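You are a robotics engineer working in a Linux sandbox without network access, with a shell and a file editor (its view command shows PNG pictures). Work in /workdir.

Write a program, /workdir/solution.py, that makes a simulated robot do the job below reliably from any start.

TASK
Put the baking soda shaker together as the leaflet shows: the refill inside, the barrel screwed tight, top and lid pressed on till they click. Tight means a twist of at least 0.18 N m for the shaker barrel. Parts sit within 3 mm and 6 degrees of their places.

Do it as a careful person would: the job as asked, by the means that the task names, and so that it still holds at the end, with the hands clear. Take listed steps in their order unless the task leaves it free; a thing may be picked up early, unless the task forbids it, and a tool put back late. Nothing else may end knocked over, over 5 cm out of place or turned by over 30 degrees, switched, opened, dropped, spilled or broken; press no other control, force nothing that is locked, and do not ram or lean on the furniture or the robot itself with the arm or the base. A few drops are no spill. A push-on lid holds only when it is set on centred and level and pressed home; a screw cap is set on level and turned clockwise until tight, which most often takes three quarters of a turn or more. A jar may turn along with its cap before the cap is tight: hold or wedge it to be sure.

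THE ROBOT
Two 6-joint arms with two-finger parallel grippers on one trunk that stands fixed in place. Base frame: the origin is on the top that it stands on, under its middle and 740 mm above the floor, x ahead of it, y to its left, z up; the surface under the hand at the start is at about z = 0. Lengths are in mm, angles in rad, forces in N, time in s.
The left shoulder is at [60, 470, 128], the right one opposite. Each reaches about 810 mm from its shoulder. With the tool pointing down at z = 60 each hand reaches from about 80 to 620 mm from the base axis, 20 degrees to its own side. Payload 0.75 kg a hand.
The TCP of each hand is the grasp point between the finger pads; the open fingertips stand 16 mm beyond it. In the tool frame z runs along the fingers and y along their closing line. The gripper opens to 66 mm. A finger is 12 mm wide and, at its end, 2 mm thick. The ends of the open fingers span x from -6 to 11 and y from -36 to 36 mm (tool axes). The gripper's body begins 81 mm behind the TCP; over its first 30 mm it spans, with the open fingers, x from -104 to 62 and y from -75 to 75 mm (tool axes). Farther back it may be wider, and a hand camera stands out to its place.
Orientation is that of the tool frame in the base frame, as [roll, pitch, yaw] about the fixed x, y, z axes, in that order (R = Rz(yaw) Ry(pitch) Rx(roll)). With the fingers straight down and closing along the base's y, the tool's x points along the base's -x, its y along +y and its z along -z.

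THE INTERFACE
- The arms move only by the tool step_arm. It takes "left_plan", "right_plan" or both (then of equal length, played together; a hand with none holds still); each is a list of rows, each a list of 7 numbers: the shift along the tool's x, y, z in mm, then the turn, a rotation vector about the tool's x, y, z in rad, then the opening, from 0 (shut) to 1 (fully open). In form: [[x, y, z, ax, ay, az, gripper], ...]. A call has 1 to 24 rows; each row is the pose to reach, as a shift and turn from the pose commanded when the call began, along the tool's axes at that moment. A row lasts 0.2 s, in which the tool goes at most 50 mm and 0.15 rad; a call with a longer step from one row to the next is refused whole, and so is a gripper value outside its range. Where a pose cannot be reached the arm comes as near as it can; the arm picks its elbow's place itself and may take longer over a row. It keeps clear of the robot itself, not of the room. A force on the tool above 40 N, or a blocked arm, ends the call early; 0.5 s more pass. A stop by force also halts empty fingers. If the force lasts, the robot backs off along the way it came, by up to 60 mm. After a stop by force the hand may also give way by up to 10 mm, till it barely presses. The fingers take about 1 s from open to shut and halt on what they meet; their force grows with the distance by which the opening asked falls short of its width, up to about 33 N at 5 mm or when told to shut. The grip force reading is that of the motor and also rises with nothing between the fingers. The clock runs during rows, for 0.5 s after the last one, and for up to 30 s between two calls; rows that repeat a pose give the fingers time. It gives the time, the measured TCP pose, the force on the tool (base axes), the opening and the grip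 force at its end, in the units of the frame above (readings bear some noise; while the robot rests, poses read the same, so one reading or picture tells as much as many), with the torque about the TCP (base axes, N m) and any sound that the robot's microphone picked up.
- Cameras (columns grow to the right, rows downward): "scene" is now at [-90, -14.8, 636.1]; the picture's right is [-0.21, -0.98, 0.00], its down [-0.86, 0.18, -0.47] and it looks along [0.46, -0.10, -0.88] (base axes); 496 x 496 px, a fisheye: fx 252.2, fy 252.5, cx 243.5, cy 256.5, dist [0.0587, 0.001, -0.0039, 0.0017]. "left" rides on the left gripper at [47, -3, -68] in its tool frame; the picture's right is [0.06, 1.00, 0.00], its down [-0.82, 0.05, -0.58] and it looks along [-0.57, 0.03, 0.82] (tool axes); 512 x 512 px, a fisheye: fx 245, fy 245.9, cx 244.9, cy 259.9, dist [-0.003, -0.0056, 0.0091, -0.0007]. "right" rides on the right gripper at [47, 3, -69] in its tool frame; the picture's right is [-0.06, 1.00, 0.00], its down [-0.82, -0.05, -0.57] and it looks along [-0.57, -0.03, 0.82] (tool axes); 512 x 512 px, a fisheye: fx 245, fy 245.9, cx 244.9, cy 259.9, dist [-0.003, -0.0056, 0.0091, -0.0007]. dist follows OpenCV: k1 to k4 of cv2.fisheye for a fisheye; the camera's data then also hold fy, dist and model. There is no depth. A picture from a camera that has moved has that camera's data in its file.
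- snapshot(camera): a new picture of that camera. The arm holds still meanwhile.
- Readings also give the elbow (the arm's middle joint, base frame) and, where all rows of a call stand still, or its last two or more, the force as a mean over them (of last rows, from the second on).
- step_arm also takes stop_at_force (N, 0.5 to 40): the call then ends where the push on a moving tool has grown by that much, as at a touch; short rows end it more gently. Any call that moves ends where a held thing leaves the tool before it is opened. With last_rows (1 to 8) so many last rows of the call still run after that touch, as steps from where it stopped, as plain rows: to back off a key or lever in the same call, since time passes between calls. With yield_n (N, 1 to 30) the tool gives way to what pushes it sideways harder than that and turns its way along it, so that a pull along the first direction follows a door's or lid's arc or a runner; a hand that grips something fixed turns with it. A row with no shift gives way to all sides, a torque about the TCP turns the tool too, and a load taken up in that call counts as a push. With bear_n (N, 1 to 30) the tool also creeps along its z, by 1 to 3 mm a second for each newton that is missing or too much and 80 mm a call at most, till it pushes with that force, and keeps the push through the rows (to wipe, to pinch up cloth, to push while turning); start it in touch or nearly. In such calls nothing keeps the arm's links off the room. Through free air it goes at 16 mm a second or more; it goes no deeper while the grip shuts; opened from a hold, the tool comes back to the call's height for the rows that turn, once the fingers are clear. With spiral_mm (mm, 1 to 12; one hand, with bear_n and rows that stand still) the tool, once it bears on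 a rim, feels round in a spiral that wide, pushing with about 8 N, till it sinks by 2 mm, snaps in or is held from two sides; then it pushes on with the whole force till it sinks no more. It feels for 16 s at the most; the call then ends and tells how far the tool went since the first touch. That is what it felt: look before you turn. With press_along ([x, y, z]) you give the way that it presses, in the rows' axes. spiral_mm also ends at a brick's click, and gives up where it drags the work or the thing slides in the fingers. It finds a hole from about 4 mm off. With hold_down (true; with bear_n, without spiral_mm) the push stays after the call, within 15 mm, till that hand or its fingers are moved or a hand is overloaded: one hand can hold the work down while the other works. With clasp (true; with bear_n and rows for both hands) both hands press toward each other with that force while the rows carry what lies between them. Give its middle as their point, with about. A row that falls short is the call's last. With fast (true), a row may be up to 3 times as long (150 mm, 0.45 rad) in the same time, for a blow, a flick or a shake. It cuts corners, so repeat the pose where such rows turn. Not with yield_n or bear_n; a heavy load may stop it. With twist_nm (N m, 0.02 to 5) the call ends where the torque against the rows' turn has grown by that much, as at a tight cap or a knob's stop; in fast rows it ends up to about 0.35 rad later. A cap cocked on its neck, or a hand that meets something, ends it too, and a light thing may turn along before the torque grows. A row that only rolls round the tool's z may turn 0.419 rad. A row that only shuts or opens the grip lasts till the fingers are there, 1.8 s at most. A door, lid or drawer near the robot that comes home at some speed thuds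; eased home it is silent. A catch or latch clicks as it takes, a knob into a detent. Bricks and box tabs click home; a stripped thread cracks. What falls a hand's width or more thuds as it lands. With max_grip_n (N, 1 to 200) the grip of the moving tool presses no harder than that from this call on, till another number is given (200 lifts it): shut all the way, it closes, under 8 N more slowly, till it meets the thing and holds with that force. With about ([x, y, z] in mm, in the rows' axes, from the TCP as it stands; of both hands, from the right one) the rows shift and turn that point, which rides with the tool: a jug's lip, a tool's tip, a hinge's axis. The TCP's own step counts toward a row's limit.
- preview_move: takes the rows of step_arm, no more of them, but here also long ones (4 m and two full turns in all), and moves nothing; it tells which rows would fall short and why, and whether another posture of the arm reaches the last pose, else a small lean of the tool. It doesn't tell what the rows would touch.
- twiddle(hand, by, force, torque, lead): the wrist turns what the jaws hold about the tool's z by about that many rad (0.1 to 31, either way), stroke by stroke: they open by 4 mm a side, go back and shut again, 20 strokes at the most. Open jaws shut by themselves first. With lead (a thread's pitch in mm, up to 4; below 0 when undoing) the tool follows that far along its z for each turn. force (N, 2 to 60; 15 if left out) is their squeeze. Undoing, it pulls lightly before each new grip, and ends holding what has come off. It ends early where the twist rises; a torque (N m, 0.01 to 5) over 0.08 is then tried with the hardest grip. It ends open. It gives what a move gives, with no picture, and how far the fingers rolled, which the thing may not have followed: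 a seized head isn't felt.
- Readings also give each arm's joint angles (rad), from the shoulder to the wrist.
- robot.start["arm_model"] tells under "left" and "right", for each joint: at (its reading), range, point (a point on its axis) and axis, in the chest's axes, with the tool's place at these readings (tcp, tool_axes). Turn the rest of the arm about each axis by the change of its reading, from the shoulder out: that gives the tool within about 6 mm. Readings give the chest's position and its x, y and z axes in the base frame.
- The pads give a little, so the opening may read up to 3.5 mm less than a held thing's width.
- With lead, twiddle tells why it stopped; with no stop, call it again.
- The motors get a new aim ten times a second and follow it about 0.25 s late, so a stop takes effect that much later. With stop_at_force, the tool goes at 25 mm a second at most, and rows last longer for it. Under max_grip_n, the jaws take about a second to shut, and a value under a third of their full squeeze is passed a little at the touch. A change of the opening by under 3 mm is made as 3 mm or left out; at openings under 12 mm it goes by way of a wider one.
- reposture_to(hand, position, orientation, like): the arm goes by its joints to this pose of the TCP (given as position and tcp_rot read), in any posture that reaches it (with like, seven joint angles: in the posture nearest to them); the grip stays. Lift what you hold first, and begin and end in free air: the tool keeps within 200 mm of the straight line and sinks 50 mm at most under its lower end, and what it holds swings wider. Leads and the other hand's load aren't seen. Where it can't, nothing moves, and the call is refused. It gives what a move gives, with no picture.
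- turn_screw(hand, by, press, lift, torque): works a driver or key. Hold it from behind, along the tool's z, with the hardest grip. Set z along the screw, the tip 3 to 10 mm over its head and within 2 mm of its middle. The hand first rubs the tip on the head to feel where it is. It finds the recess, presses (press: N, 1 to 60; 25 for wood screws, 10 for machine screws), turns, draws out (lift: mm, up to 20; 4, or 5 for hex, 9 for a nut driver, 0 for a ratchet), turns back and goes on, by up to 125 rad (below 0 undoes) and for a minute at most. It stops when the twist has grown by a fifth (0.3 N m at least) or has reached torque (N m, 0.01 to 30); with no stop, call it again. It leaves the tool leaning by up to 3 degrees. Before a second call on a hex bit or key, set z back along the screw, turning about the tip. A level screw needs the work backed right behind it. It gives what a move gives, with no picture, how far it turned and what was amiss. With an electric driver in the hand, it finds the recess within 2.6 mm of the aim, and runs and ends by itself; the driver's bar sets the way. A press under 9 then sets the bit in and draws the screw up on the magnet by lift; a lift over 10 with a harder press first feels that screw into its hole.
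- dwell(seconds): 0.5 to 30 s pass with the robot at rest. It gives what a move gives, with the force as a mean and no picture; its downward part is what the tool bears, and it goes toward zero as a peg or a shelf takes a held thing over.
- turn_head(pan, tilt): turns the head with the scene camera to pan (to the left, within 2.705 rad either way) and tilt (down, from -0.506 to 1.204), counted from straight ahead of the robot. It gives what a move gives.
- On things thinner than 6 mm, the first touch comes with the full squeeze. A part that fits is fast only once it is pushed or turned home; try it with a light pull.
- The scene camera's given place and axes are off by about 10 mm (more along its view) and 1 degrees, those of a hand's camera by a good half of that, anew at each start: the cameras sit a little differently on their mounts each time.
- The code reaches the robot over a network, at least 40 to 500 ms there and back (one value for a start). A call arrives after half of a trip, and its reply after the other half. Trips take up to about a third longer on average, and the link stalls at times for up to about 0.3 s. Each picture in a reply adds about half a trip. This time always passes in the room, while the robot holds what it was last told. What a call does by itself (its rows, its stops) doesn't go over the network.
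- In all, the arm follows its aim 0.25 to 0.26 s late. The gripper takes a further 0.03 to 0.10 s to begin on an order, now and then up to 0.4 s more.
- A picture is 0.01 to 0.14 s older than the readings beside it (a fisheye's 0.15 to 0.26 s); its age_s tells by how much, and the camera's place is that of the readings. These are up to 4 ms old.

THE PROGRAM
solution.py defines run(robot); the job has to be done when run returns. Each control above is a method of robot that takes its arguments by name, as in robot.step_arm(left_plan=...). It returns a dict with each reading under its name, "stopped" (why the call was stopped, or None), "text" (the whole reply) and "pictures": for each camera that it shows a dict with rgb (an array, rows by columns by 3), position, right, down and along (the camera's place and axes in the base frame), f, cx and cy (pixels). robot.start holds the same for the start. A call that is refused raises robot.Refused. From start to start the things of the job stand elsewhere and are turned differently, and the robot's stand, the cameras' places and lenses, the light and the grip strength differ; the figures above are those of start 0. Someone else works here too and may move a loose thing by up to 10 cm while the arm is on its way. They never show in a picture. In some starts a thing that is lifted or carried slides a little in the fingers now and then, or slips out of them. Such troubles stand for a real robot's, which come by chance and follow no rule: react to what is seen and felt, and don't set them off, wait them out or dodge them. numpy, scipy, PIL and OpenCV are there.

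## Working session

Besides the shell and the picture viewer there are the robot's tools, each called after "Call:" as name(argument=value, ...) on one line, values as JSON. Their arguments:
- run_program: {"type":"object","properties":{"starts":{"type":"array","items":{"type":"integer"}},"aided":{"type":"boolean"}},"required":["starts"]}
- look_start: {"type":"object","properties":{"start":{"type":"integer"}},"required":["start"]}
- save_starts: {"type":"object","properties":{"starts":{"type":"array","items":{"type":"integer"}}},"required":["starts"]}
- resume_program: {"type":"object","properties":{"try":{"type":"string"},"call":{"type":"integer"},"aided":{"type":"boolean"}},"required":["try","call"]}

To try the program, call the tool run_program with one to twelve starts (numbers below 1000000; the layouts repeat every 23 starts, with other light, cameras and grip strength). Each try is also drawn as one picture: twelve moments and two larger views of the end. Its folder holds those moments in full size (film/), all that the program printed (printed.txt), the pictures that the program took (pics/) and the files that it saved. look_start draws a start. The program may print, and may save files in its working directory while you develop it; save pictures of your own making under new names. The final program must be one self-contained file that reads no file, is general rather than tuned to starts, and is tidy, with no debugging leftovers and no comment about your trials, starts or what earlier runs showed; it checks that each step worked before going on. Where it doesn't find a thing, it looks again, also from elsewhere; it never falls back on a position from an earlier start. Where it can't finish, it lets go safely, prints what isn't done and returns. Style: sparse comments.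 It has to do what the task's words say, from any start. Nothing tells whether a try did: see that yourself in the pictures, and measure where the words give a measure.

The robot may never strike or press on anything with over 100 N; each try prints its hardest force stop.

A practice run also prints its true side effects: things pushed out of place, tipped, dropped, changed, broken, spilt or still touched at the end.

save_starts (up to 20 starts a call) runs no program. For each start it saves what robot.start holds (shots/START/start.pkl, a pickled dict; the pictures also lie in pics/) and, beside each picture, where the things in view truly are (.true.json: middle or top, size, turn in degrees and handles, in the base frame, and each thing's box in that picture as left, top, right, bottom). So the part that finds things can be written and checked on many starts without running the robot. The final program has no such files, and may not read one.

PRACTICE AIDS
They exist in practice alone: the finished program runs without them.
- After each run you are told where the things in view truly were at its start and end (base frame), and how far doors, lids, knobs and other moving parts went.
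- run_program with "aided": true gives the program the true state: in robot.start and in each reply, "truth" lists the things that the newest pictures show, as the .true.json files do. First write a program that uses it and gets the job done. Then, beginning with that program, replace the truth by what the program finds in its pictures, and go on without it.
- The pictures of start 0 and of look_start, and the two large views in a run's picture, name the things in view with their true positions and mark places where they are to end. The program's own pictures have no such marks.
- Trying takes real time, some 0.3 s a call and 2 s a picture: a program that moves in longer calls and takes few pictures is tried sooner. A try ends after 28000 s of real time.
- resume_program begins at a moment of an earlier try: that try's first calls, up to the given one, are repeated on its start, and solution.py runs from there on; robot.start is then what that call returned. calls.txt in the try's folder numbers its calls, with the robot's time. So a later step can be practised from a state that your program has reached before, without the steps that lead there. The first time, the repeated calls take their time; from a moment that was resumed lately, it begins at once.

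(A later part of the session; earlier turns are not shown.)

```bash
cd /workdir && sed -n 296,530p src/e_job.py
```

```text
            arm.settle(grip_point(body, R), R, side=1.3, height=slack, tries=2, step=6, free=False)
            body = self.find([body], 1.2, 1)
            miss = (grip_point(body, arm.R) - arm.p) @ arm.R
            if (abs(miss) < [1.5, 1.2, slack]).all():
                break
        SAY('  miss', miss)  #dbg
        arm.set_grip(hold.closing, hold.force)
        # The fingers widen toward the hand, so their opening tells how deep they are in the seal.
        for _ in range(2 if body.name == 'seal' else 0):
            shallow = min(arm.width - hold.width, 2)
            if abs(shallow) > 1.1:
                SAY('  regrip', arm.width)  #dbg
                arm.set_grip(hold.opening)
                arm.settle(arm.p + shallow * R[:, 2], R, side=1.3, height=0.6, free=False)
                arm.set_grip(hold.closing)
        SAY('gripped', body.name, arm.width, arm.reply[arm.side + '_grip_force'])  #dbg
        held = arm.to_tool(body)
        pinched = held.at(hold.height)
        self.held = held.moved(-pinched * [0, 1, 0], swing(held.axis, unit(held.axis * [1, 0, 1])), pinched)

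    def pick(self, name):
        body, R = self.approach(name)
        self.grasp(body, R)
        del self.parts[name]
        self.arm.move(self.arm.p + lift(body), step=10)
        self.see_held(self.arm.look(), 1.5)
        self.missed = []
        if body.upturned:
            self.hand_over()

    def meeting(self, taker):
        """The pose in which to offer the held part's free end, and the turn of the hand that takes it."""
        giver, way = self.arm, np.array([0.0, self.arm.sign, 0.0])
        turns = rot(np.outer(np.arange(12) * np.pi / 6, way))
        body = replace(self.held, foot=MEETING, axis=way).from_other_end()
        offers = [self.carry_pose(MEETING, way, R) for R in turns @ self.carry_pose(MEETING, way, downward(0.0))[1]]
        takes = [(grip_point(body, R), R) for R in turns @ swing(UP, -way) @ downward(0.0)]

        def rated(arm, poses):
            for p, R in poses:
                q = arm.posture(p, R)
                if q is not None and arm.posture(p - 70 * R[:, 2], R) is not None:
                    yield min(self.room(p, R), 20) - 2 * abs(q[5]) - 6 * abs(q[3]), hand_points() @ R.T + p, (p, R)
        options = [(a + b + 3 * min(norm(one[:, None] - other).min(), 25), offer, take[1])
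                   for (a, one, offer), (b, other, take) in product(rated(giver, offers), rated(taker, takes))]
        if not options:
            raise Failed(f'no way to hand the {body.name} over')
        SAY('meeting', max(option[0] for option in options), len(options))  #dbg
        return max(options, key=lambda option: option[0])[1:]

    def hand_over(self):
        """Turns the held part end for end by passing it to the other hand."""
        giver = self.arm
        taker = self.arms[giver is self.arms[0]]
        offer, R = self.meeting(taker)
        self.travel(*offer)
        self.see_held(giver.look(), 1.5)
        body = self.carried.from_other_end()
        keeper, kept, leaver, opening = giver, self.held, taker, body.hold.opening
        self.arm, self.held = taker, None
        try:
            for gap in (45, 25):
                self.travel(hover_point(body, R, gap), R)
                axis, body = body.axis, self.find([body.moved(shift * body.axis) for shift in (0, -14, 14)], 10, 6)
                R = swing(axis, body.axis) @ R
            self.grasp(body, R)
            if not body.hold.holds(taker.width):
                raise Failed(f'the {taker.side} hand missed the {body.name}')
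            keeper, kept, leaver, opening = taker, self.held, giver, OPEN
        finally:
            self.arm, self.held = leaver, None
            with suppress(Failed):
                leaver.set_grip(opening)
                leaver.move(leaver.p - 70 * leaver.R[:, 2], step=10, free=False)
                self.park()
            self.arm, self.held = keeper, kept
        self.see_held(taker.look(), 1.5)

    def see_held(self, view, size, screens=()):
        """Updates the held part's place in the hand; if it has slid or swung far, the search is widened."""
        arm, hold = self.arm, self.held.hold
        pivot = self.carried.at(hold.height)
        for size, swings in ((size, [0]), (3, [0] if hold.inside else np.arange(-1.2, 1.3, 0.2))):
            guesses = [self.carried.moved(0, rot(arm.R[:, 1] * turn), pivot) for turn in swings]
            tilt = 0.05 if hold.inside and size < 3 else size * np.array([0.3, 1.4, 0.1])
            fit = search(view, guesses, size * np.array([1, 0.2, 1.4]), tilt, screens=screens, R=arm.R, pivot=pivot)
            SAY('  held', self.held.name, fit.match, 'foot', arm.to_tool(fit.body).foot, 'axis', np.degrees(arm.to_tool(fit.body).axis[:2]), 'w', arm.width)  #dbg
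            if fit.match > 0.42:
                break
        if not hold.holds(arm.width) or fit.match < 0.3:
            raise Dropped(f'the {self.held.name} is no longer in the fingers')
        self.held = arm.to_tool(fit.body)

    def carry_pose(self, foot, axis, R):
        R = swing(R @ self.load.axis, axis) @ R
        return foot - R @ self.load.foot, R

    def free_spot(self, site):
        """A place on the board for the held part, clear of the others and of where the shaker is built."""
        spots = np.stack(np.meshgrid(np.arange(200, 460, 15), np.arange(-440, 441, 15), [BOARD_TOP]), -1).reshape(-1, 3)
        gaps = [norm((spots - other.middle)[:, :2]) for other in self.parts.values()]
        room = np.minimum(np.min([*gaps, norm((spots - site)[:, :2]) - 40], 0), 115)
        reach = norm((spots - self.arm.shoulder)[:, :2])
        score = room - 0.08 * norm(spots - self.carried.middle) - np.maximum(abs(reach - 360) - 110, 0)
        return spots[np.argmax(score - 1000 * (self.board.inside(spots) < 50))]

    def put_down(self, spot):
        """Stands the held part on the spot, or lays it there if it was taken crosswise."""
        arm, held = self.arm, self.held
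        lying = held.shape.height > 25 and angle(held.axis, -UP) > (45 if held.upturned else 75)
        options = []
        for R in map(downward, np.arange(-np.pi, np.pi, 0.2)):
            axis = unit(across(R @ held.axis, UP)) if lying else UP
            rest = replace(held, foot=spot + lying * (held.shape.radius * UP - held.shape.height / 2 * axis), axis=axis)
            p, R = self.carry_pose(rest.foot, axis, R)
            q = arm.posture(p, R)
            if q is not None and all(arm.posture(p + 60 * way, R) is not None for way in (UP, -R[:, 2])):
                options.append((min(self.room(p, R), 25) - 2 * abs(q[5]) - 4 * abs(q[3]), rest, p, R))
        if not options:
            raise Failed(f'no way to put the {held.name} down')
        _, rest, p, R = max(options, key=lambda option: option[0])
        spare = max(3 - self.room(p, R), 0) * UP
        self.travel(p + spare + 25 * UP, R)
        self.see_held(arm.look(), 1.5)
        p, R = self.carry_pose(rest.foot + spare, rest.axis, R)
        arm.move(p + 8 * UP, R, step=8)
        for _ in range(3):
            height = arm.p[2]
            arm.move(p - 2 * UP, R, step=3, free=False)
            SAY('  down', self.carried.foot, arm.force)  #dbg
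            if arm.p[2] < p[2] + 1.5 or arm.p[2] > height - 1:
                break
        body = self.carried
        self.release(held.hold.opening, [body], 20)
        self.parts[held.name] = rest.moved((body.foot - rest.foot) * [1, 1, 0])

    def set_aside(self):
        self.put_down(self.free_spot(self.cup.foot if self.cup else self.site))

    def release(self, opening, bodies, gap):
        """Lets go, and draws the fingers back till they are clear of the bodies."""
        arm, held, self.held = self.arm, self.held, None
        hold = held.hold
        arm.set_grip(opening)
        back = TIP - min(((body.hull() - arm.p) @ arm.R[:, 2]).min() for body in bodies) + gap
        arm.move(arm.p - max(back, 0) * arm.R[:, 2], step=10, free=False)
        if hold.inside and opening > hold.opening:
            arm.set_grip(hold.width + 4)
            if hold.holds(arm.width):
                self.held = held
                raise Failed(f'the {held.name} stays on the fingers')

    # The place for the shaker

    def clearances(self, site):
        return {name: norm((body.middle - site)[:2]) - (90 if name in ORDER[1:4] else 122)
                for name, body in self.parts.items() if name != 'cup'}

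    def choose_site(self):
        """A place on the board that both hands reach, with few parts in the way."""
        best = np.inf, None
        for x in range(200, 301, 10):
            for y in range(-60, 61, 10):
                site = np.array([x, y, BOARD_TOP])
                reach = max(norm((site - arm.shoulder)[:2]) for arm in self.arms)
                gaps = self.clearances(site).values()
                room = min([15] + [gap for gap in gaps if gap >= 0])
                cost = 40 * sum(gap < 0 for gap in gaps) + 0.2 * reach - 0.3 * room
                if reach < 525 and self.board.inside(site) > 42 and cost < best[0]:
                    best = cost, site
        SAY('site', best)  #dbg
        if best[1] is None:
            raise Failed('there is no place to build the shaker')
        return best[1]

    def tune(self, arm):
        """Looks at the standing cup from all round, to learn the errors of this arm's readings."""
        self.use(arm)
        sightings, cup, bearing = [], self.cup, arm.bearing(self.cup.foot)
        for roll, back, side, gap in VIEWPOINTS:
            R = downward(bearing + roll * arm.sign)
            p = cup.top + R @ [back, side, -TIP - gap]
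            if arm.posture(p, R) is not None and self.room(p, R, cup) > 12:
                (arm.move if sightings else self.travel)(p, R)
                fit = search(arm.look(), [cup], *((6, 2.5) if sightings else (8, 4)))
                SAY('  sight', fit.match, 'moved', fit.body.top - cup.top, 'ang', angle(fit.body.axis, cup.axis))  #dbg
                if fit.match > 0.48:
                    cup = fit.body
                    sightings.append((arm.q, arm.to_tool(cup)))
        if len(sightings) < 4 or not arm.tune(sightings, self.cup):
            raise Failed(f'the {arm.side} camera does not make out the cup')

    def set_cup(self):
        if not self.count:
            self.site = self.choose_site()
            for name, gap in self.clearances(self.site).items():
                if gap < 0:
                    self.pick(name)
                    self.set_aside()
            if norm(self.parts['cup'].foot - self.site) > 8 or 'cup' in self.fallen:
                self.pick('cup')
                self.put_down(self.site)
            self.survey('cup')
            if norm(self.parts['cup'].top - self.site - SHAPES['cup'].height * UP) > 20:
                raise Failed('the cup does not stand where it was put')
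            self.cup, self.count = self.parts.pop('cup'), 1
            self.site = self.cup.foot
        for arm in self.arms[::-1]:
            if not arm.tuned:
                self.tune(arm)

    # Building it

    def see_stack(self, view, shift, loose=None):
        """Updates the shaker's place. A loose part, one that is not on its seat, is taken as a screen."""
        self.cup = Body('cup', self.cup.top * [1, 1, 0] + BOARD_TOP * UP, UP)
        stack = [body for body in self.stack if loose is None or body.name != loose.name]
        own = [(PLAY[body.name], 0.4 * (body.name != 'cup') + 0.01, 0.2) for body in stack]
        for size in (shift, 6):
            fit = locate(view, stack, [size, size, 0.7], 0.4, [loose] if loose else [], own=own)
            SAY('  stack', fit.match, 'moved', (fit.bodies[0].top - self.cup.top) @ self.arm.R, 'cup', fit.bodies[0].foot, np.degrees(fit.bodies[0].axis[:2]), 'side', np.array([norm(across(b.foot - fit.bodies[0].foot, self.cup.axis)) for b in fit.bodies]))  #dbg
            if fit.match > 0.33:
                self.cup = fit.bodies[0]
                return {body.name: body.top for body in fit.bodies}
        raise Failed('the shaker is not where it was')

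    def level(self, body):
        return (body.foot - self.cup.foot) @ self.cup.axis

    def summit(self, bodies):
        return max(((body.hull() - self.cup.foot) @ self.cup.axis).max() for body in bodies)

    def lower(self, centre, level, **options):
        """Brings the held part's foot, or the bare fingertips, in line with centre, to a level over the cup's foot."""
        foot = centre + self.cup.axis * (level - (centre - self.cup.foot) @ self.cup.axis)
```

```bash
cd /workdir && cat src/b_view.py
```

```text
class View:
    """A fisheye picture with its camera's pose."""

    def __init__(self, picture):
        self.rgb = picture['rgb']
        self.focal = np.array([picture['f'], picture['fy']])
        self.centre = np.array([picture['cx'], picture['cy']])
        self.dist = np.array(picture['dist'])
        self.eye = np.array(picture['position'], float)
        self.R = rot(rotvec(np.array([picture['right'], picture['down'], picture['along']]).T))
        self.image = cv2.GaussianBlur(self.rgb.astype(np.float32), (0, 0), 0.7)
        self.floor = 0.15 * np.percentile(self.image, 70)
        dark = cv2.GaussianBlur(self.image.max(2), (0, 0), 1.5) < 9
        rows, columns = np.indices(dark.shape)
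        dark &= np.hypot(columns - self.centre[0], rows - self.centre[1]) > 235
        self.blind = cv2.dilate(dark.astype(np.uint8), np.ones((13, 13), np.uint8))
        self.blind[[0, 1, 2, -3, -2, -1]] = self.blind[:, [0, 1, 2, -3, -2, -1]] = 1
        self.fingers = None
        self.maps = None

    def stretch(self, theta):
        return 1 + np.polyval([*self.dist[::-1], 0], theta * theta)

    def pixel(self, points):
        X = (points - self.eye) @ self.R
        r = np.hypot(X[..., 0], X[..., 1]) + 1e-9
        theta = np.arctan2(r, X[..., 2])
        return self.centre + self.focal * X[..., :2] * (theta * self.stretch(theta) / r)[..., None]

    def ray(self, pixels):
        m = (np.asarray(pixels, float) - self.centre) / self.focal
        r = norm(m) + 1e-9
        theta = r
        for _ in range(8):
            theta = r / self.stretch(theta)
        return np.concatenate([m * (np.sin(theta) / r)[..., None], np.cos(theta)[..., None]], -1) @ self.R.T

    def sample(self, pixels, image=None):
        image = self.image if image is None else image
        flat = pixels.reshape(-1, 2).astype(np.float32)
        grid = np.concatenate([flat, np.zeros((1024 - len(flat) % 1024, 2), np.float32)]).reshape(-1, 1024, 2)
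        values = cv2.remap(image, grid, None, cv2.INTER_LINEAR, borderMode=cv2.BORDER_REPLICATE)
        return values.reshape((-1,) + image.shape[2:])[:len(flat)].reshape(pixels.shape[:-1] + image.shape[2:])

    def sees(self, points):
        pixels = self.pixel(points)
        seen = self.sample(pixels, self.blind) == 0
        if self.fingers:
            mask, tcp, closing, width = self.fingers
            seen &= (self.sample(pixels, mask) == 0) | (abs((points - tcp) @ closing) < width / 2 - 1.5)
        return seen

    def normals(self, points, tangents):
        pixels = self.pixel(points)
        t = unit(self.pixel(points + 0.05 * tangents) - pixels)
        return pixels, t[:, ::-1] * [1, -1]

    def slopes(self, points, normals):
        """Pixels along the normals for each mm that the points move."""
        here = self.pixel(points)
        return np.stack([((self.pixel(points + 0.01 * e) - here) * normals).sum(1) / 0.01 for e in np.eye(3)], 1)

    def nearest_edges(self, pixels, normals, reach, image=None):
        """Offset and contrast of the likeliest smooth edge along each normal; a grey image must brighten along it."""
        offsets = np.arange(-int(2 * reach + 2), int(2 * reach + 2) + 0.1, 0.5)
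        steps = np.r_[offsets[0] - 0.5, offsets, offsets[-1] + 0.5]
        line = pixels[:, None] + steps[:, None] * normals[:, None]
        along = 1.5 * (normals[:, ::-1] * [1, -1])[:, None]
        strip = self.sample(np.stack([line - along, line, line + along]), image).mean(0)
        change, level = strip[:, 2:] - strip[:, :-2], strip[:, 1:-1]
        i = np.arange(len(pixels))
        if image is None:
            linked = (norm(np.diff(pixels, axis=0)) < 12) & ((normals[1:] * normals[:-1]).sum(1) > 0.9)
            trio = change[np.stack([i - np.r_[False, linked], i, i + np.r_[linked, False]])]
            mean = trio.mean(0)
            change, level = norm(mean) - 0.8 * norm(trio - mean).mean(0), level.mean(-1)
        change = np.maximum(change, 0)
        contrast = change / (level + self.floor)
        peak = (change[:, 1:-1] >= change[:, :-2]) & (change[:, 1:-1] > change[:, 2:])
        merit = peak * np.sqrt(np.minimum(contrast[:, 1:-1], 0.25)) * np.exp(-0.5 * (offsets[1:-1] / reach) ** 2)
        k = merit.argmax(1) + 1
        a, b, c = change[i, k - 1], change[i, k], change[i, k + 1]
        found = merit.max(1) > 0
        return found * (offsets[k] + 0.25 * (a - c) / np.minimum(a - 2 * b + c, -1e-6)), found * contrast[i, k]

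    def align(self, points, tangents, step):
        """Moves the camera till a dark outline whose place is known fits the picture; gives the share that fits."""
        eye, R, grey = self.eye, self.R, self.image.mean(2)
        soft = cv2.GaussianBlur(np.log(grey + 10), (0, 0), 2)
        normals = self.normals(points, tangents)[1]
        line = np.arange(-14, 15) * step
        shifts = np.stack(np.meshgrid(line[2:-2], line[4:-4], line), -1).reshape(-1, 3)
        pixels = self.pixel(points[::2] - shifts[:, None])
        rise = self.sample(pixels + 3 * normals[::2], soft) - self.sample(pixels - 3 * normals[::2], soft)
        self.eye = eye + shifts[np.minimum(rise, 0.8).mean(1).argmax()]
        hold = np.diag([0.008] * 3 + [2500] * 3)
        for reach in (4, 3, 2, 1.5, 1, 1):
            pixels, normals = self.normals(points, tangents)
            offsets, contrast = self.nearest_edges(pixels, normals, reach, grey)
            slopes = self.slopes(points, normals)
            J = -np.hstack([slopes, np.cross(points - self.eye, slopes)])
            JW = J.T * (np.clip(contrast / 0.1, 0, 1) / (1 + (2 * offsets / reach) ** 2))
            change = np.linalg.solve(JW @ J + hold, JW @ offsets - hold @ np.r_[self.eye - eye, rotvec(self.R @ R.T)])
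            self.eye, self.R = self.eye + change[:3], rot(change[3:]) @ self.R
        return np.mean((abs(offsets) < 0.6) & (contrast > 0.05))

    def edge_sums(self, pixels, normals, weights, reach):
        """Mean contrast across an outline for each shift of it by up to reach pixels."""
        if self.maps is None:
            gx, gy = (cv2.Sobel(self.image, cv2.CV_32F, i, 1 - i, scale=1 / 8) for i in (1, 0))
            level = cv2.GaussianBlur(self.image.mean(2), (0, 0), 1.5) + self.floor
            xx, xy, yy = ((a * b).sum(2) / level ** 2 for a, b in ((gx, gx), (gx, gy), (gy, gy)))
            maps = []
            for t in np.arange(8) * np.pi / 8:
                c, s = float(np.cos(t)), float(np.sin(t))
                contrast = np.sqrt(np.clip(xx * c * c + 2 * xy * c * s + yy * s * s, 0, 0.01))
                maps.append(cv2.GaussianBlur(contrast * (1 - self.blind), (0, 0), 0.9))
            self.maps = np.pad(maps - 0.7 * np.roll(maps, 4, 0), ((0, 0), (150, 150), (150, 150)))
        turns = np.round(np.arctan2(normals[:, 1], normals[:, 0]) * 8 / np.pi).astype(int) % 8
        total = np.zeros((2 * reach + 1,) * 2, np.float32)
        for k, (x, y), w in zip(turns, np.round(pixels).astype(int) + 150, weights.tolist()):
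            total += w * self.maps[k, y - reach:y + reach + 1, x - reach:x + reach + 1]
        return total / (weights.sum() + 5)


def visible_edges(view, body, others, count=90):
    points, tangents, weights = body.outline(view.eye, count)
    seen = view.sees(points)
    for other in others:
        if other is not body:
            seen &= ~other.hides(points, view.eye, 0.1)
    return points[seen], tangents[seen], weights[seen]


def spread(bodies, shift, tilt, own=None, R=np.eye(3), pivot=None):
    """Covariance of poses: a shared shift (mm) and tilt (degrees) along R, and each body's own (side, height, tilt)."""
    pivot = bodies[-1].top if pivot is None else pivot
    link = np.zeros((6 * len(bodies), 6))
    private = np.zeros((6 * len(bodies),) * 2)
    for i, body in enumerate(bodies):
        link[6 * i:6 * i + 6] = np.eye(6)
        link[6 * i:6 * i + 3, 3:] = np.cross(np.eye(3), body.middle - pivot).T
        side, height, lean = own[i] if own else (0.01, 0.01, 0.01)
        axial = np.outer(body.axis, body.axis)
        private[6 * i:6 * i + 3, 6 * i:6 * i + 3] = side ** 2 * (np.eye(3) - axial) + height ** 2 * axial
        private[6 * i + 3:6 * i + 6, 6 * i + 3:6 * i + 6] = np.radians(lean) ** 2 * np.eye(3)
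    root = link @ np.kron(np.eye(2), R) * np.r_[np.broadcast_to(shift, 3), np.radians(np.broadcast_to(tilt, 3))]
    return root @ root.T + private


COARSE = (2.5, 2, 1.5, 1.2, 1, 0.8, 0.8)
FINE = (1.5, 1.5, 1.2, 1, 0.8, 0.8)


@dataclass
class Fit:
    bodies: list
    match: float
    merit: float

    @property
    def body(self):
        return self.bodies[-1]


def shares(pixels, normals):
    """Less than one where outlines run over the same edge in the picture."""
    apart = pixels[:, None] - pixels
    aside = (apart * normals[:, None]).sum(-1)
    near = np.exp(-(apart * apart).sum(-1) / 50) * (abs(aside) < 1.3) * (abs(normals @ normals.T) > 0.9)
    i = np.arange(len(pixels))
    return (near * (abs(i[:, None] - i) < 7)).sum(1) / near.sum(1)


def refine(view, bodies, expected, cov, screens=(), reaches=COARSE):
    """Fits the bodies' edges to the picture, held near the expected poses."""
    stiffness = np.linalg.inv(cov)
    for reach in reaches:
        edges = [visible_edges(view, body, [*bodies, *screens]) for body in bodies]
        points, tangents, weights = (np.concatenate(column) for column in zip(*edges))
        if len(points) < 10:
            return Fit(expected, 0.0, -np.inf)
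        owner = np.repeat(np.arange(len(bodies)), [len(edge[0]) for edge in edges])
        pixels, normals = view.normals(points, tangents)
        offsets, contrast = view.nearest_edges(pixels, normals, reach)
        strength = weights * np.clip((contrast - 0.006) / 0.035, 0, 1)
        slopes = view.slopes(points, normals)
        J = np.zeros((len(points), len(bodies), 6))
        middles = np.array([body.middle for body in bodies])[owner]
        J[np.arange(len(points)), owner] = np.hstack([slopes, np.cross(points - middles, slopes)])
        J = J.reshape(len(points), -1)
        JW = J.T * (2 * strength / reach ** 2 / (1 + (2 * offsets / reach) ** 2))
        off = np.concatenate([[*(b.middle - e.middle), *np.cross(e.axis, b.axis)] for b, e in zip(bodies, expected)])
        step = np.linalg.solve(JW @ J + stiffness, JW @ offsets - stiffness @ off)
        bodies = [b.moved(x[:3], rot(x[3:]), b.middle) for b, x in zip(bodies, step.reshape(-1, 6))]
    share = shares(pixels, normals)
    hits, total = (share * strength * np.exp(-0.5 * (offsets / 0.6) ** 2)).sum(), share @ weights
    return Fit(bodies, hits / (total + 5), hits - 0.2 * total - 0.7 * off @ stiffness @ off)


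def locate(view, expected, shift, tilt, screens=(), keep=4, **priors):
    """Searches for bodies that lie within about twice shift (mm) and tilt (degrees) of the expected poses."""
    cov = spread(expected, shift, tilt, **priors)
    shift, tilt = np.max(shift), np.max(tilt)
    pivot = expected[-1].top
    sight, far = unit(pivot - view.eye), norm(pivot - view.eye)
    reach = int(np.clip(2.2 * shift * view.focal[0] / far, 3, 110))
    u = unit(np.cross(expected[-1].axis, sight))
    v = np.cross(expected[-1].axis, u)
    leans = [np.zeros(3)]
    for ring in np.arange(3.0, min(1.6 * tilt, 10) + 0.1, 3.0):
        turns = np.linspace(0, 2 * np.pi, 6, endpoint=False) + ring
        leans += [np.radians(ring) * (np.cos(t) * u + np.sin(t) * v) for t in turns]
    steps = int(min(2 * shift, 24) / (0.022 * far))
    shifts = np.arange(-reach, reach + 1) * far / view.focal[0] / shift
    penalty = 0.0006 * (shifts[:, None] ** 2 + shifts ** 2)
    guesses = []
    for lean in leans:
        for depth in np.arange(-steps, steps + 1) * 0.022 * far:
            bodies = [b.moved(depth * sight, rot(lean), pivot) for b in expected]
            edges = [visible_edges(view, b, [*bodies, *screens], 48) for b in bodies]
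            points, tangents, weights = (np.concatenate(column) for column in zip(*edges))
            if len(points) > 10:
                sums = view.edge_sums(*view.normals(points, tangents), weights, reach) - penalty
                row, column = np.unravel_index(sums.argmax(), sums.shape)
                turn = swing(sight, view.ray(view.pixel(pivot) + [column - reach, row - reach]))
                guesses.append((sums.max(), [b.moved(0, turn, view.eye) for b in bodies]))
    guesses.sort(key=lambda guess: -guess[0])
    starts = [expected] + [bodies for _, bodies in guesses[:keep]]
    best = max((refine(view, bodies, expected, cov, screens) for bodies in starts), key=lambda fit: fit.merit)
    for lean in np.radians([3.0, 1.5] if tilt < 2.5 else [6.0, 3.0, 1.5]):
        starts = [[b.moved(0, rot(lean * way), best.body.top) for b in best.bodies] for way in (u, -u, v, -v)]
        fits = [refine(view, bodies, expected, cov, screens, FINE) for bodies in starts]
        best = max([best, *fits], key=lambda fit: fit.merit)
    TRACE('fit', view=view, bodies=best.bodies, matches=[best.match], expected=expected, screens=list(screens), shift=shift, tilt=tilt, cov=cov)  #dbg
    return best


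# The mix of log red, green and blue that marks a part, and by how much it has to exceed that of the grey fingers.
TINTS = {'seal': ((1, -1, 0), 0.44), 'top': ((-1, 1, 0), 0.25), 'lid': ((0, 1, -1), 0.3)}


class Tint:
    """Where a picture has the colour of a part, in the neighbourhood of that part."""

    def __init__(self, view, body, screens=()):
        mix, level = TINTS[body.name]
        turns = np.linspace(-1, 1, 110) * (body.shape.radius + 18) / norm(body.middle - view.eye)
        sight = unit(body.middle - view.eye)
        u = unit(np.cross(sight, view.R[:, 1]))
        rays = (sight + turns[:, None, None] * u + turns[:, None] * np.cross(sight, u)).reshape(-1, 3)
        self.eye, self.rays = view.eye, rays[view.sees(view.eye + 1000 * rays)]
        fingers = (cv2.erode(view.fingers[0], np.ones((15, 15), np.uint8)) > 0) & (view.blind == 0)
        colours = np.log((view.sample(view.pixel(self.eye + self.rays)) + 8) / view.image[fingers].mean(0))
        self.values = np.clip((colours @ mix - level) / 0.15, -1, 1)
        self.depths = np.min([np.full(len(self.rays), 1e4)] + [other.cast(self.eye, self.rays) for other in screens], 0)

    def under(self, body):
        return self.values[body.cast(self.eye, self.rays) < self.depths]

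    def share(self, body):
        values = self.under(body)
        return (values > 0).sum() / (len(values) + 10)


def fit_tints(tints, guesses):
    """The pose, from the best guess on, in which a part covers most of its colour in all the pictures."""
    def merit(body):
        return sum(tint.under(body).sum() for tint in tints)
    body = max(guesses, key=merit)
    steps = np.vstack([np.zeros(5), np.eye(5), -np.eye(5)]) * [0.5, 0.5, 1, 0.03, 0.03]
    for size in (2, 2, 1, 1, 1, 1, 0.5, 0.5, 0.5, 0.5):
        body = max((body.moved(step[:3], rot([*step[3:], 0]), body.middle) for step in size * steps), key=merit)
    return body


def search(view, guesses, *spreads, screens=(), **priors):
    """The best fit of one part near any of the guesses; its match is nil if the part's colour isn't there."""
    fits = [locate(view, [guess], *spreads, screens, **priors) for guess in guesses]
    fit = max(fits, key=lambda fit: max(fit.merit, 1) * fit.match ** 2)
    if fit.body.name in TINTS and Tint(view, fit.body, screens).share(fit.body) < 0.45:
        fit.match = 0.0
    return fit
```

```bash
cd /workdir && cat src/c_arm.py; cat dev/build.py; cat dev/x87.py; cat dev/probe.py
```

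```text
class Failed(Exception):
    pass


class Dropped(Failed):
    pass


# Edges of one finger in the tool frame, with y counted from the half opening: far edge, tip, outer edge.
FINGER_EDGES = np.array([[[-1.1, -0.06, 15.9], [-22.5, 5.97, -42.0]],
                         [[7.0, -0.07, 16.4], [-1.5, -0.07, 16.2]],
                         [[8.9, 2.67, 15.3], [16.8, 20.2, -24.3]]])
JOINTS = [0, 1, 3, 4, 5, 6]
SAG = np.array([0.0, -14.0, -12.0, 0.0, 1.0, 0.0]) / 1000
STICK = np.array([3.5, 11.0, 9.0, 3.0, 5.0, 2.5]) / 1000
SLACK = np.array([5.0, 10.0]) / 1000
STIFFNESS = 300e3
# Likely errors of an arm's readings: six joint offsets, shift and tilt of the tool, shift of the base.
ERRORS = np.array([0.01, 0.012, 0.012, 0.045, 0.035, 0.06, 0.4, 0.4, 0.004, 0.004, 6.0, 6.0, 2.0])
NOMINAL = np.zeros(len(ERRORS))


def finger_edges(width):
    points, tangents = [], []
    for side in (1, -1):
        for (a, b), count, outward in zip(FINGER_EDGES, (24, 8, 18), (-1, -1, 1)):
            points.append((np.linspace(a, b, count) + [0, width / 2, 0]) * [1, side, 1])
            tangents.append(np.tile(unit(b - a) * [1, side, 1] * side * outward, (count, 1)))
    return np.concatenate(points), np.concatenate(tangents)


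class Arm:
    """One arm, with a model of its joints that is corrected by what its camera sees."""

    def __init__(self, robot, side):
        self.robot, self.side = robot, side
        self.sign = 1 if side == 'left' else -1
        model, chest = robot.start['arm_model'][side], np.array(robot.start['chest position'])
        self.q0 = np.array(model['at'])[JOINTS]
        self.limits = np.array(model['range'])[JOINTS]
        self.pivots = np.array(model['point'])[JOINTS] + chest
        self.axes = unit(np.array(model['axis'])[JOINTS])
        self.tool0 = np.array(model['tcp']) + chest, rot(rotvec(np.array(model['tool_axes']).T))
        self.shoulder = self.pivots[1]
        self.errors, self.trim, self.stick = NOMINAL, np.zeros(6), STICK
        self.grip = 1.0
        self.heard = ''
        self.mount, self.tuned = None, False
        self.home = np.array([300.0, 470.0 * self.sign, 230.0])
        self.read(robot.start)
        self.aim = self.reading

    def forward(self, q, errors=None):
        errors = self.errors if errors is None else errors
        R, t, axes, pivots = np.eye(3), errors[10:], [], []
        for axis, pivot, turn in zip(self.axes, self.pivots, rot(self.axes * (q + errors[:6] - self.q0)[:, None])):
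            axes.append(R @ axis)
            pivots.append(R @ pivot + t)
            t, R = t + R @ (pivot - turn @ pivot), R @ turn
        p, R, axes = R @ self.tool0[0] + t, R @ self.tool0[1], np.array(axes)
        p = p + R[:, :2] @ errors[6:8]
        return p, R @ rot([*errors[8:10], 0]), np.vstack([np.cross(axes, p - np.array(pivots)).T, axes.T])

    def inverse(self, p, R, q, errors=None):
        for _ in range(30):
            p_now, R_now, J = self.forward(q, errors)
            miss = np.r_[p - p_now, rotvec(R @ R_now.T)]
            if norm(miss[:3]) + 300 * norm(miss[3:]) < 0.005:
                return q
            step = np.linalg.lstsq(J, miss, rcond=None)[0]
            q = q + step * min(1, 0.3 / abs(step).max())
        return None

    def bearing(self, p):
        return np.arctan2(p[1] - self.shoulder[1], p[0] - self.shoulder[0])

    def allows(self, q, margin=0.1):
        return q is not None and (abs(q - self.limits.mean(1)) < np.ptp(self.limits, axis=1) / 2 - margin).all() \
            and q[2] > 0.3 + margin and q[4] > 0.2 + margin

    def posture(self, p, R, margin=0.15):
        """Joint angles for a pose in the usual elbow-up posture, or None if it is out of reach."""
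        bearing = self.bearing(p - 200 * R[:, 2])
        roll = rotvec(R @ (swing(-UP, R[:, 2]) @ downward(bearing)).T) @ -R[:, 2]
        aside = self.sign * (R[:, 2] @ rot(UP * bearing)[:, 1])
        q = self.inverse(p, R, np.array([-self.sign * bearing, 0.1, 1.6, 1.8 * aside, 1.4, self.sign * roll]))
        if q is not None:
            q = (q + np.pi) % (2 * np.pi) - np.pi
        return q if self.allows(q, margin) else None

    def read(self, reply):
        self.reply = reply
        turn = Rotation.from_euler('xyz', reply[self.side + '_tcp_rot'])
        self.reading = np.array(reply[self.side + '_position']), turn.as_matrix()
        self.width = reply[self.side + '_width']
        self.force = np.array(reply[self.side + '_ft_force'])
        self.torque = np.array(reply[self.side + '_ft_torque'])
        q = np.array(reply[self.side + '_joint angles'])[JOINTS]
        exact = self.inverse(*self.reading, q, NOMINAL)
        self.q = q if exact is None else exact
        self.p, self.R, _ = self.forward(self.q)
        self.heard += ' '.join(line for line in reply['text'].split('\n') if line.startswith('heard'))

    def lead(self, q, way=0, push=0):
        """The commanded pose that brings the joints to q against weight and friction, pushing down with push."""
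        p, _, J = self.forward(q)
        load = np.ones(6)
        load[1] = norm((p - self.shoulder)[:2]) / 450
        return self.forward(q + load * (SAG + way * self.stick) + self.trim - push * J[2] / STIFFNESS, NOMINAL)[:2]

    def play(self, poses, **options):
        """Sends commanded poses; False if the call ended early."""
        for first in range(0, len(poses), 24):
            p0, R0 = self.aim
            part = poses[first:first + 24]
            rows = [[*map(float, R0.T @ (p - p0)), *map(float, rotvec(R0.T @ R)), self.grip] for p, R in part]
            reply = self.robot.step_arm(**{self.side + '_plan': rows}, **options)
            self.read(reply)
            self.aim = part[-1]
            if reply['stopped'] or 'out of reach' in reply['text']:
                nearest = min(part, key=lambda pose: norm(rotvec(pose[1].T @ self.reading[1])))
                self.aim = nearest if 'twist_nm' in options and 'measured one' not in reply['text'] else self.reading
                if 'left the tool' in reply['text']:
                    raise Dropped('it slipped out of the fingers')
                return False
        return True

    def follow(self, path, pushes=0, rest=0, **options):
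        """Plays a path of joint angles that begins at the present ones."""
        poses = [self.aim]
        ways = np.clip(np.diff(path, axis=0) * (len(path) - 1) / 0.001, -1, 1)
        for q, way, push in zip(path[1:], ways, np.broadcast_to(pushes, len(ways))):
            (p0, R0), (p, R) = poses[-1], self.lead(q, way, push)
            shift, twist = p - p0, rotvec(R0.T @ R)
            count = int(max(norm(shift) / 49, norm(twist) / 0.148)) + 1
            poses += [(p0 + shift * k / count, R0 @ rot(twist * k / count)) for k in range(1, count + 1)]
        done = self.play(poses[1:] + poses[-1:] * rest, **options)
        TRACE('move', side=self.side, start=path[0], want=path[-1], got=self.q, way=way, push=push, err=self.p - self.forward(path[-1])[0], F=self.force)  #dbg
        return done

    def line(self, p, R, step=35.0, start=None, goal=None):
        """Joint angles along a straight line; given those at its end, the tool turns as the joints would turn it."""
        path = [self.q if start is None else start]
        p0, R0, _ = self.forward(path[0])
        twist = rotvec(R0.T @ R)
        turn = norm(twist) if goal is None else max(norm(twist), abs(goal - path[0])[[3, 5]].max())
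        count = int(max(norm(p - p0) / step, turn / 0.11)) + 1
        for share in np.arange(1, count + 1) / count:
            R = R0 @ rot(twist * share) if goal is None else self.forward(path[0] + (goal - path[0]) * share)[1]
            path.append(self.inverse(p0 + (p - p0) * share, R, path[-1]))
            if not self.allows(path[-1], 0.0):
                return None

    def move(self, p, R=None, step=35.0, lever=TIP, free=True):
        """Goes straight to a pose. The wrist stands in for turns of base and shoulder too small to beat friction."""
        R = self.R if R is None else R
        path = self.line(p, R, step)
        if path is None:
            raise Failed(f'the {self.side} hand cannot reach {np.round(p)}')
        spared = (self.q - path)[:, :2] * (abs(self.q - path)[:, :2].max(0) < SLACK)
        J = self.forward(path[-1])[2]
        J = J[:3] + np.cross(J[3:].T, lever * R[:, 2]).T
        path[:, :2] += spared
        path[:, 2:5] -= np.linalg.solve(J[:, 2:5], J[:, :2] @ spared.T).T
        if not self.follow(path, rest=int(norm(p - self.p) > 10 * (len(path) - 1))):
            raise Failed(f'the {self.side} hand was stopped')
        self.miss = path[-1] - self.q, np.sign(path[-1] - path[-2])
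        if free:
            self.learn()

    def learn(self):
        """Adapts to what the last move, made in free air, fell short by."""
        miss, way = self.miss
        self.trim = np.clip(self.trim + 0.25 * miss, -0.02, 0.02)
        self.stick = np.clip(self.stick + 0.08 * way * miss, 0.5 * STICK, 2 * STICK)

    def settle(self, p, R, side=0.7, height=2.0, tries=3, lever=TIP, **options):
        for _ in range(tries):
            self.move(p, R, lever=lever, **options)
            miss = R.T @ (p - self.p + lever * (R - self.R)[:, 2])
            if norm(miss[:2]) < side and abs(miss[2]) < height:
                break

    def jump(self, q):
        """Goes by the joints through free air, which also makes the commanded pose known again."""
        p, R = self.lead(q)
        euler = Rotation.from_matrix(R).as_euler('xyz')
        like = np.insert(q, 2, 0).tolist()
        self.read(self.robot.reposture_to(hand=self.side, position=p.tolist(), orientation=euler.tolist(), like=like))
        self.aim = p, R

    def tune(self, sightings, body):
        """Fits the errors of the readings to views of a body, each as joint angles and its pose in the tool frame."""
        def misses(x):
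            rows = [x]
            for q, seen in sightings:
                p, R, _ = self.forward(q, x * ERRORS)
                rows += [(p + R @ seen.top - body.top) / [0.3, 0.3, 0.6], (R @ seen.axis - body.axis)[:2] / 0.012]
            return np.concatenate(rows)
        result = least_squares(misses, self.errors / ERRORS, loss='soft_l1', f_scale=1.5)
        self.tuned = np.percentile(abs(result.fun), 80) < 3
        if self.tuned:
            self.errors = result.x * ERRORS
            self.p, self.R, _ = self.forward(self.q)
        SAY('tune', self.side, self.errors * np.where(ERRORS < 1, 1000, 1), '\n', result.fun[len(ERRORS):].reshape(-1, 5).T)  #dbg
        return self.tuned

    def set_grip(self, width, force=200):
        self.grip = float(np.clip(width / OPEN, 0, 1))
        for _ in range(4):
            before = self.width
            self.play([self.aim], max_grip_n=force)
            if abs(self.width - before) < 0.3 or abs(self.width - width) < 2:
                break

    def calibrate(self):
        """Finds the camera's place on the hand from the outline of the open fingers."""
        view = View(self.robot.snapshot(camera=self.side)['pictures'][self.side])
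        view.eye, view.R = self.R.T @ (view.eye - self.p), self.R.T @ view.R
        if view.align(*finger_edges(self.width), 1.5) > 0.75:
            self.mount = view.eye, view.R
        return self.mount

    def look(self):
        view = View(self.robot.snapshot(camera=self.side)['pictures'][self.side])
        self.place_camera(view)
        TRACE('look', side=self.side, view=view, p=self.p, R=self.R, width=self.width, mount=self.mount, q=self.q, errors=self.errors)  #dbg
        return view

    def place_camera(self, view):
        view.eye, view.R = self.p + self.R @ self.mount[0], self.R @ self.mount[1]
        mask = np.zeros(view.rgb.shape[:2], np.uint8)
        points = view.pixel(finger_edges(self.width)[0] @ self.R.T + self.p)
        for finger in (points[:50], points[50:]):
            far, tip, outer = finger[:24], finger[24:32], finger[32:]
            wide = np.sign(outer[-1, 0] - tip[0, 0]) * 400
            corners = [outer[-1] + [wide, -15], [outer[-1, 0] + wide, 600], [far[-1, 0], 600]]
            polygon = np.vstack([far[::-1], tip[::-1], outer, corners])
            cv2.fillPoly(mask, [np.round(polygon).astype(np.int32)], 1)
        view.fingers = cv2.dilate(mask, np.ones((7, 7), np.uint8)), self.p, self.R[:, 1], self.width

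    def to_tool(self, body):
        return body.moved(-self.R.T @ self.p, self.R.T)

    def from_tool(self, body):
        return body.moved(self.p, self.R)
import sys,glob
final='final' in sys.argv
extra=[a for a in sys.argv[1:] if a.endswith('.py')]
s=''.join(open(f).read() for f in sorted(glob.glob('/workdir/src/*.py')))
if final: s=''.join(l for l in s.splitlines(True) if not l.rstrip().endswith('#dbg'))
else: s+=''.join('\n'+open(f).read() for f in extra)+'\n'+open('/workdir/dev/dbg.py').read()
if 'peek' in sys.argv: s+='_PEEK=True\n'
for a in sys.argv[1:]:
    if ':' in a:
        import pickle
        run,call=a.split(':'); run,_,st=run.partition('.')
        log=pickle.load(open(glob.glob(f'/workdir/runs/{int(run):03d}_start{st or "*"}')[0]+'/log.pkl','rb'))
        e=[e for e in log if e['kind']=='state' and e['call']==int(call)][-1]; print('resume at',e['label'])
        s+=f"_CALL={call}\n_STATE={e['state']!r}\n"
open('/workdir/solution.py','w').write(s); compile(s,'solution.py','exec'); print(len(s.splitlines()),'lines')
def run(robot):
    job, todo = RESUME(robot, Job(robot), [])
    job.held = None; job.count = 3
    for arm in job.arms:
        arm.read(robot.start); arm.aim = arm.reading
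    job.arm.jump(job.arm.q)
    job.add('seal')
    job.park()
def run(robot):
    s = robot.start
    print({k: v for k, v in s.items() if k.startswith(('left', 'right', 'time', 'stopped')) and 'elbow' not in k})
    print([l for l in s['text'].split('\n') if not l.startswith(('left', 'right', 'chest', 'head', 'time'))])
    for cam in ('left', 'right', 'scene'):
        r = robot.snapshot(camera=cam)
    print([(t['name'], t['centre'], t['tilt'], t['yaw']) for t in r['truth']])
```

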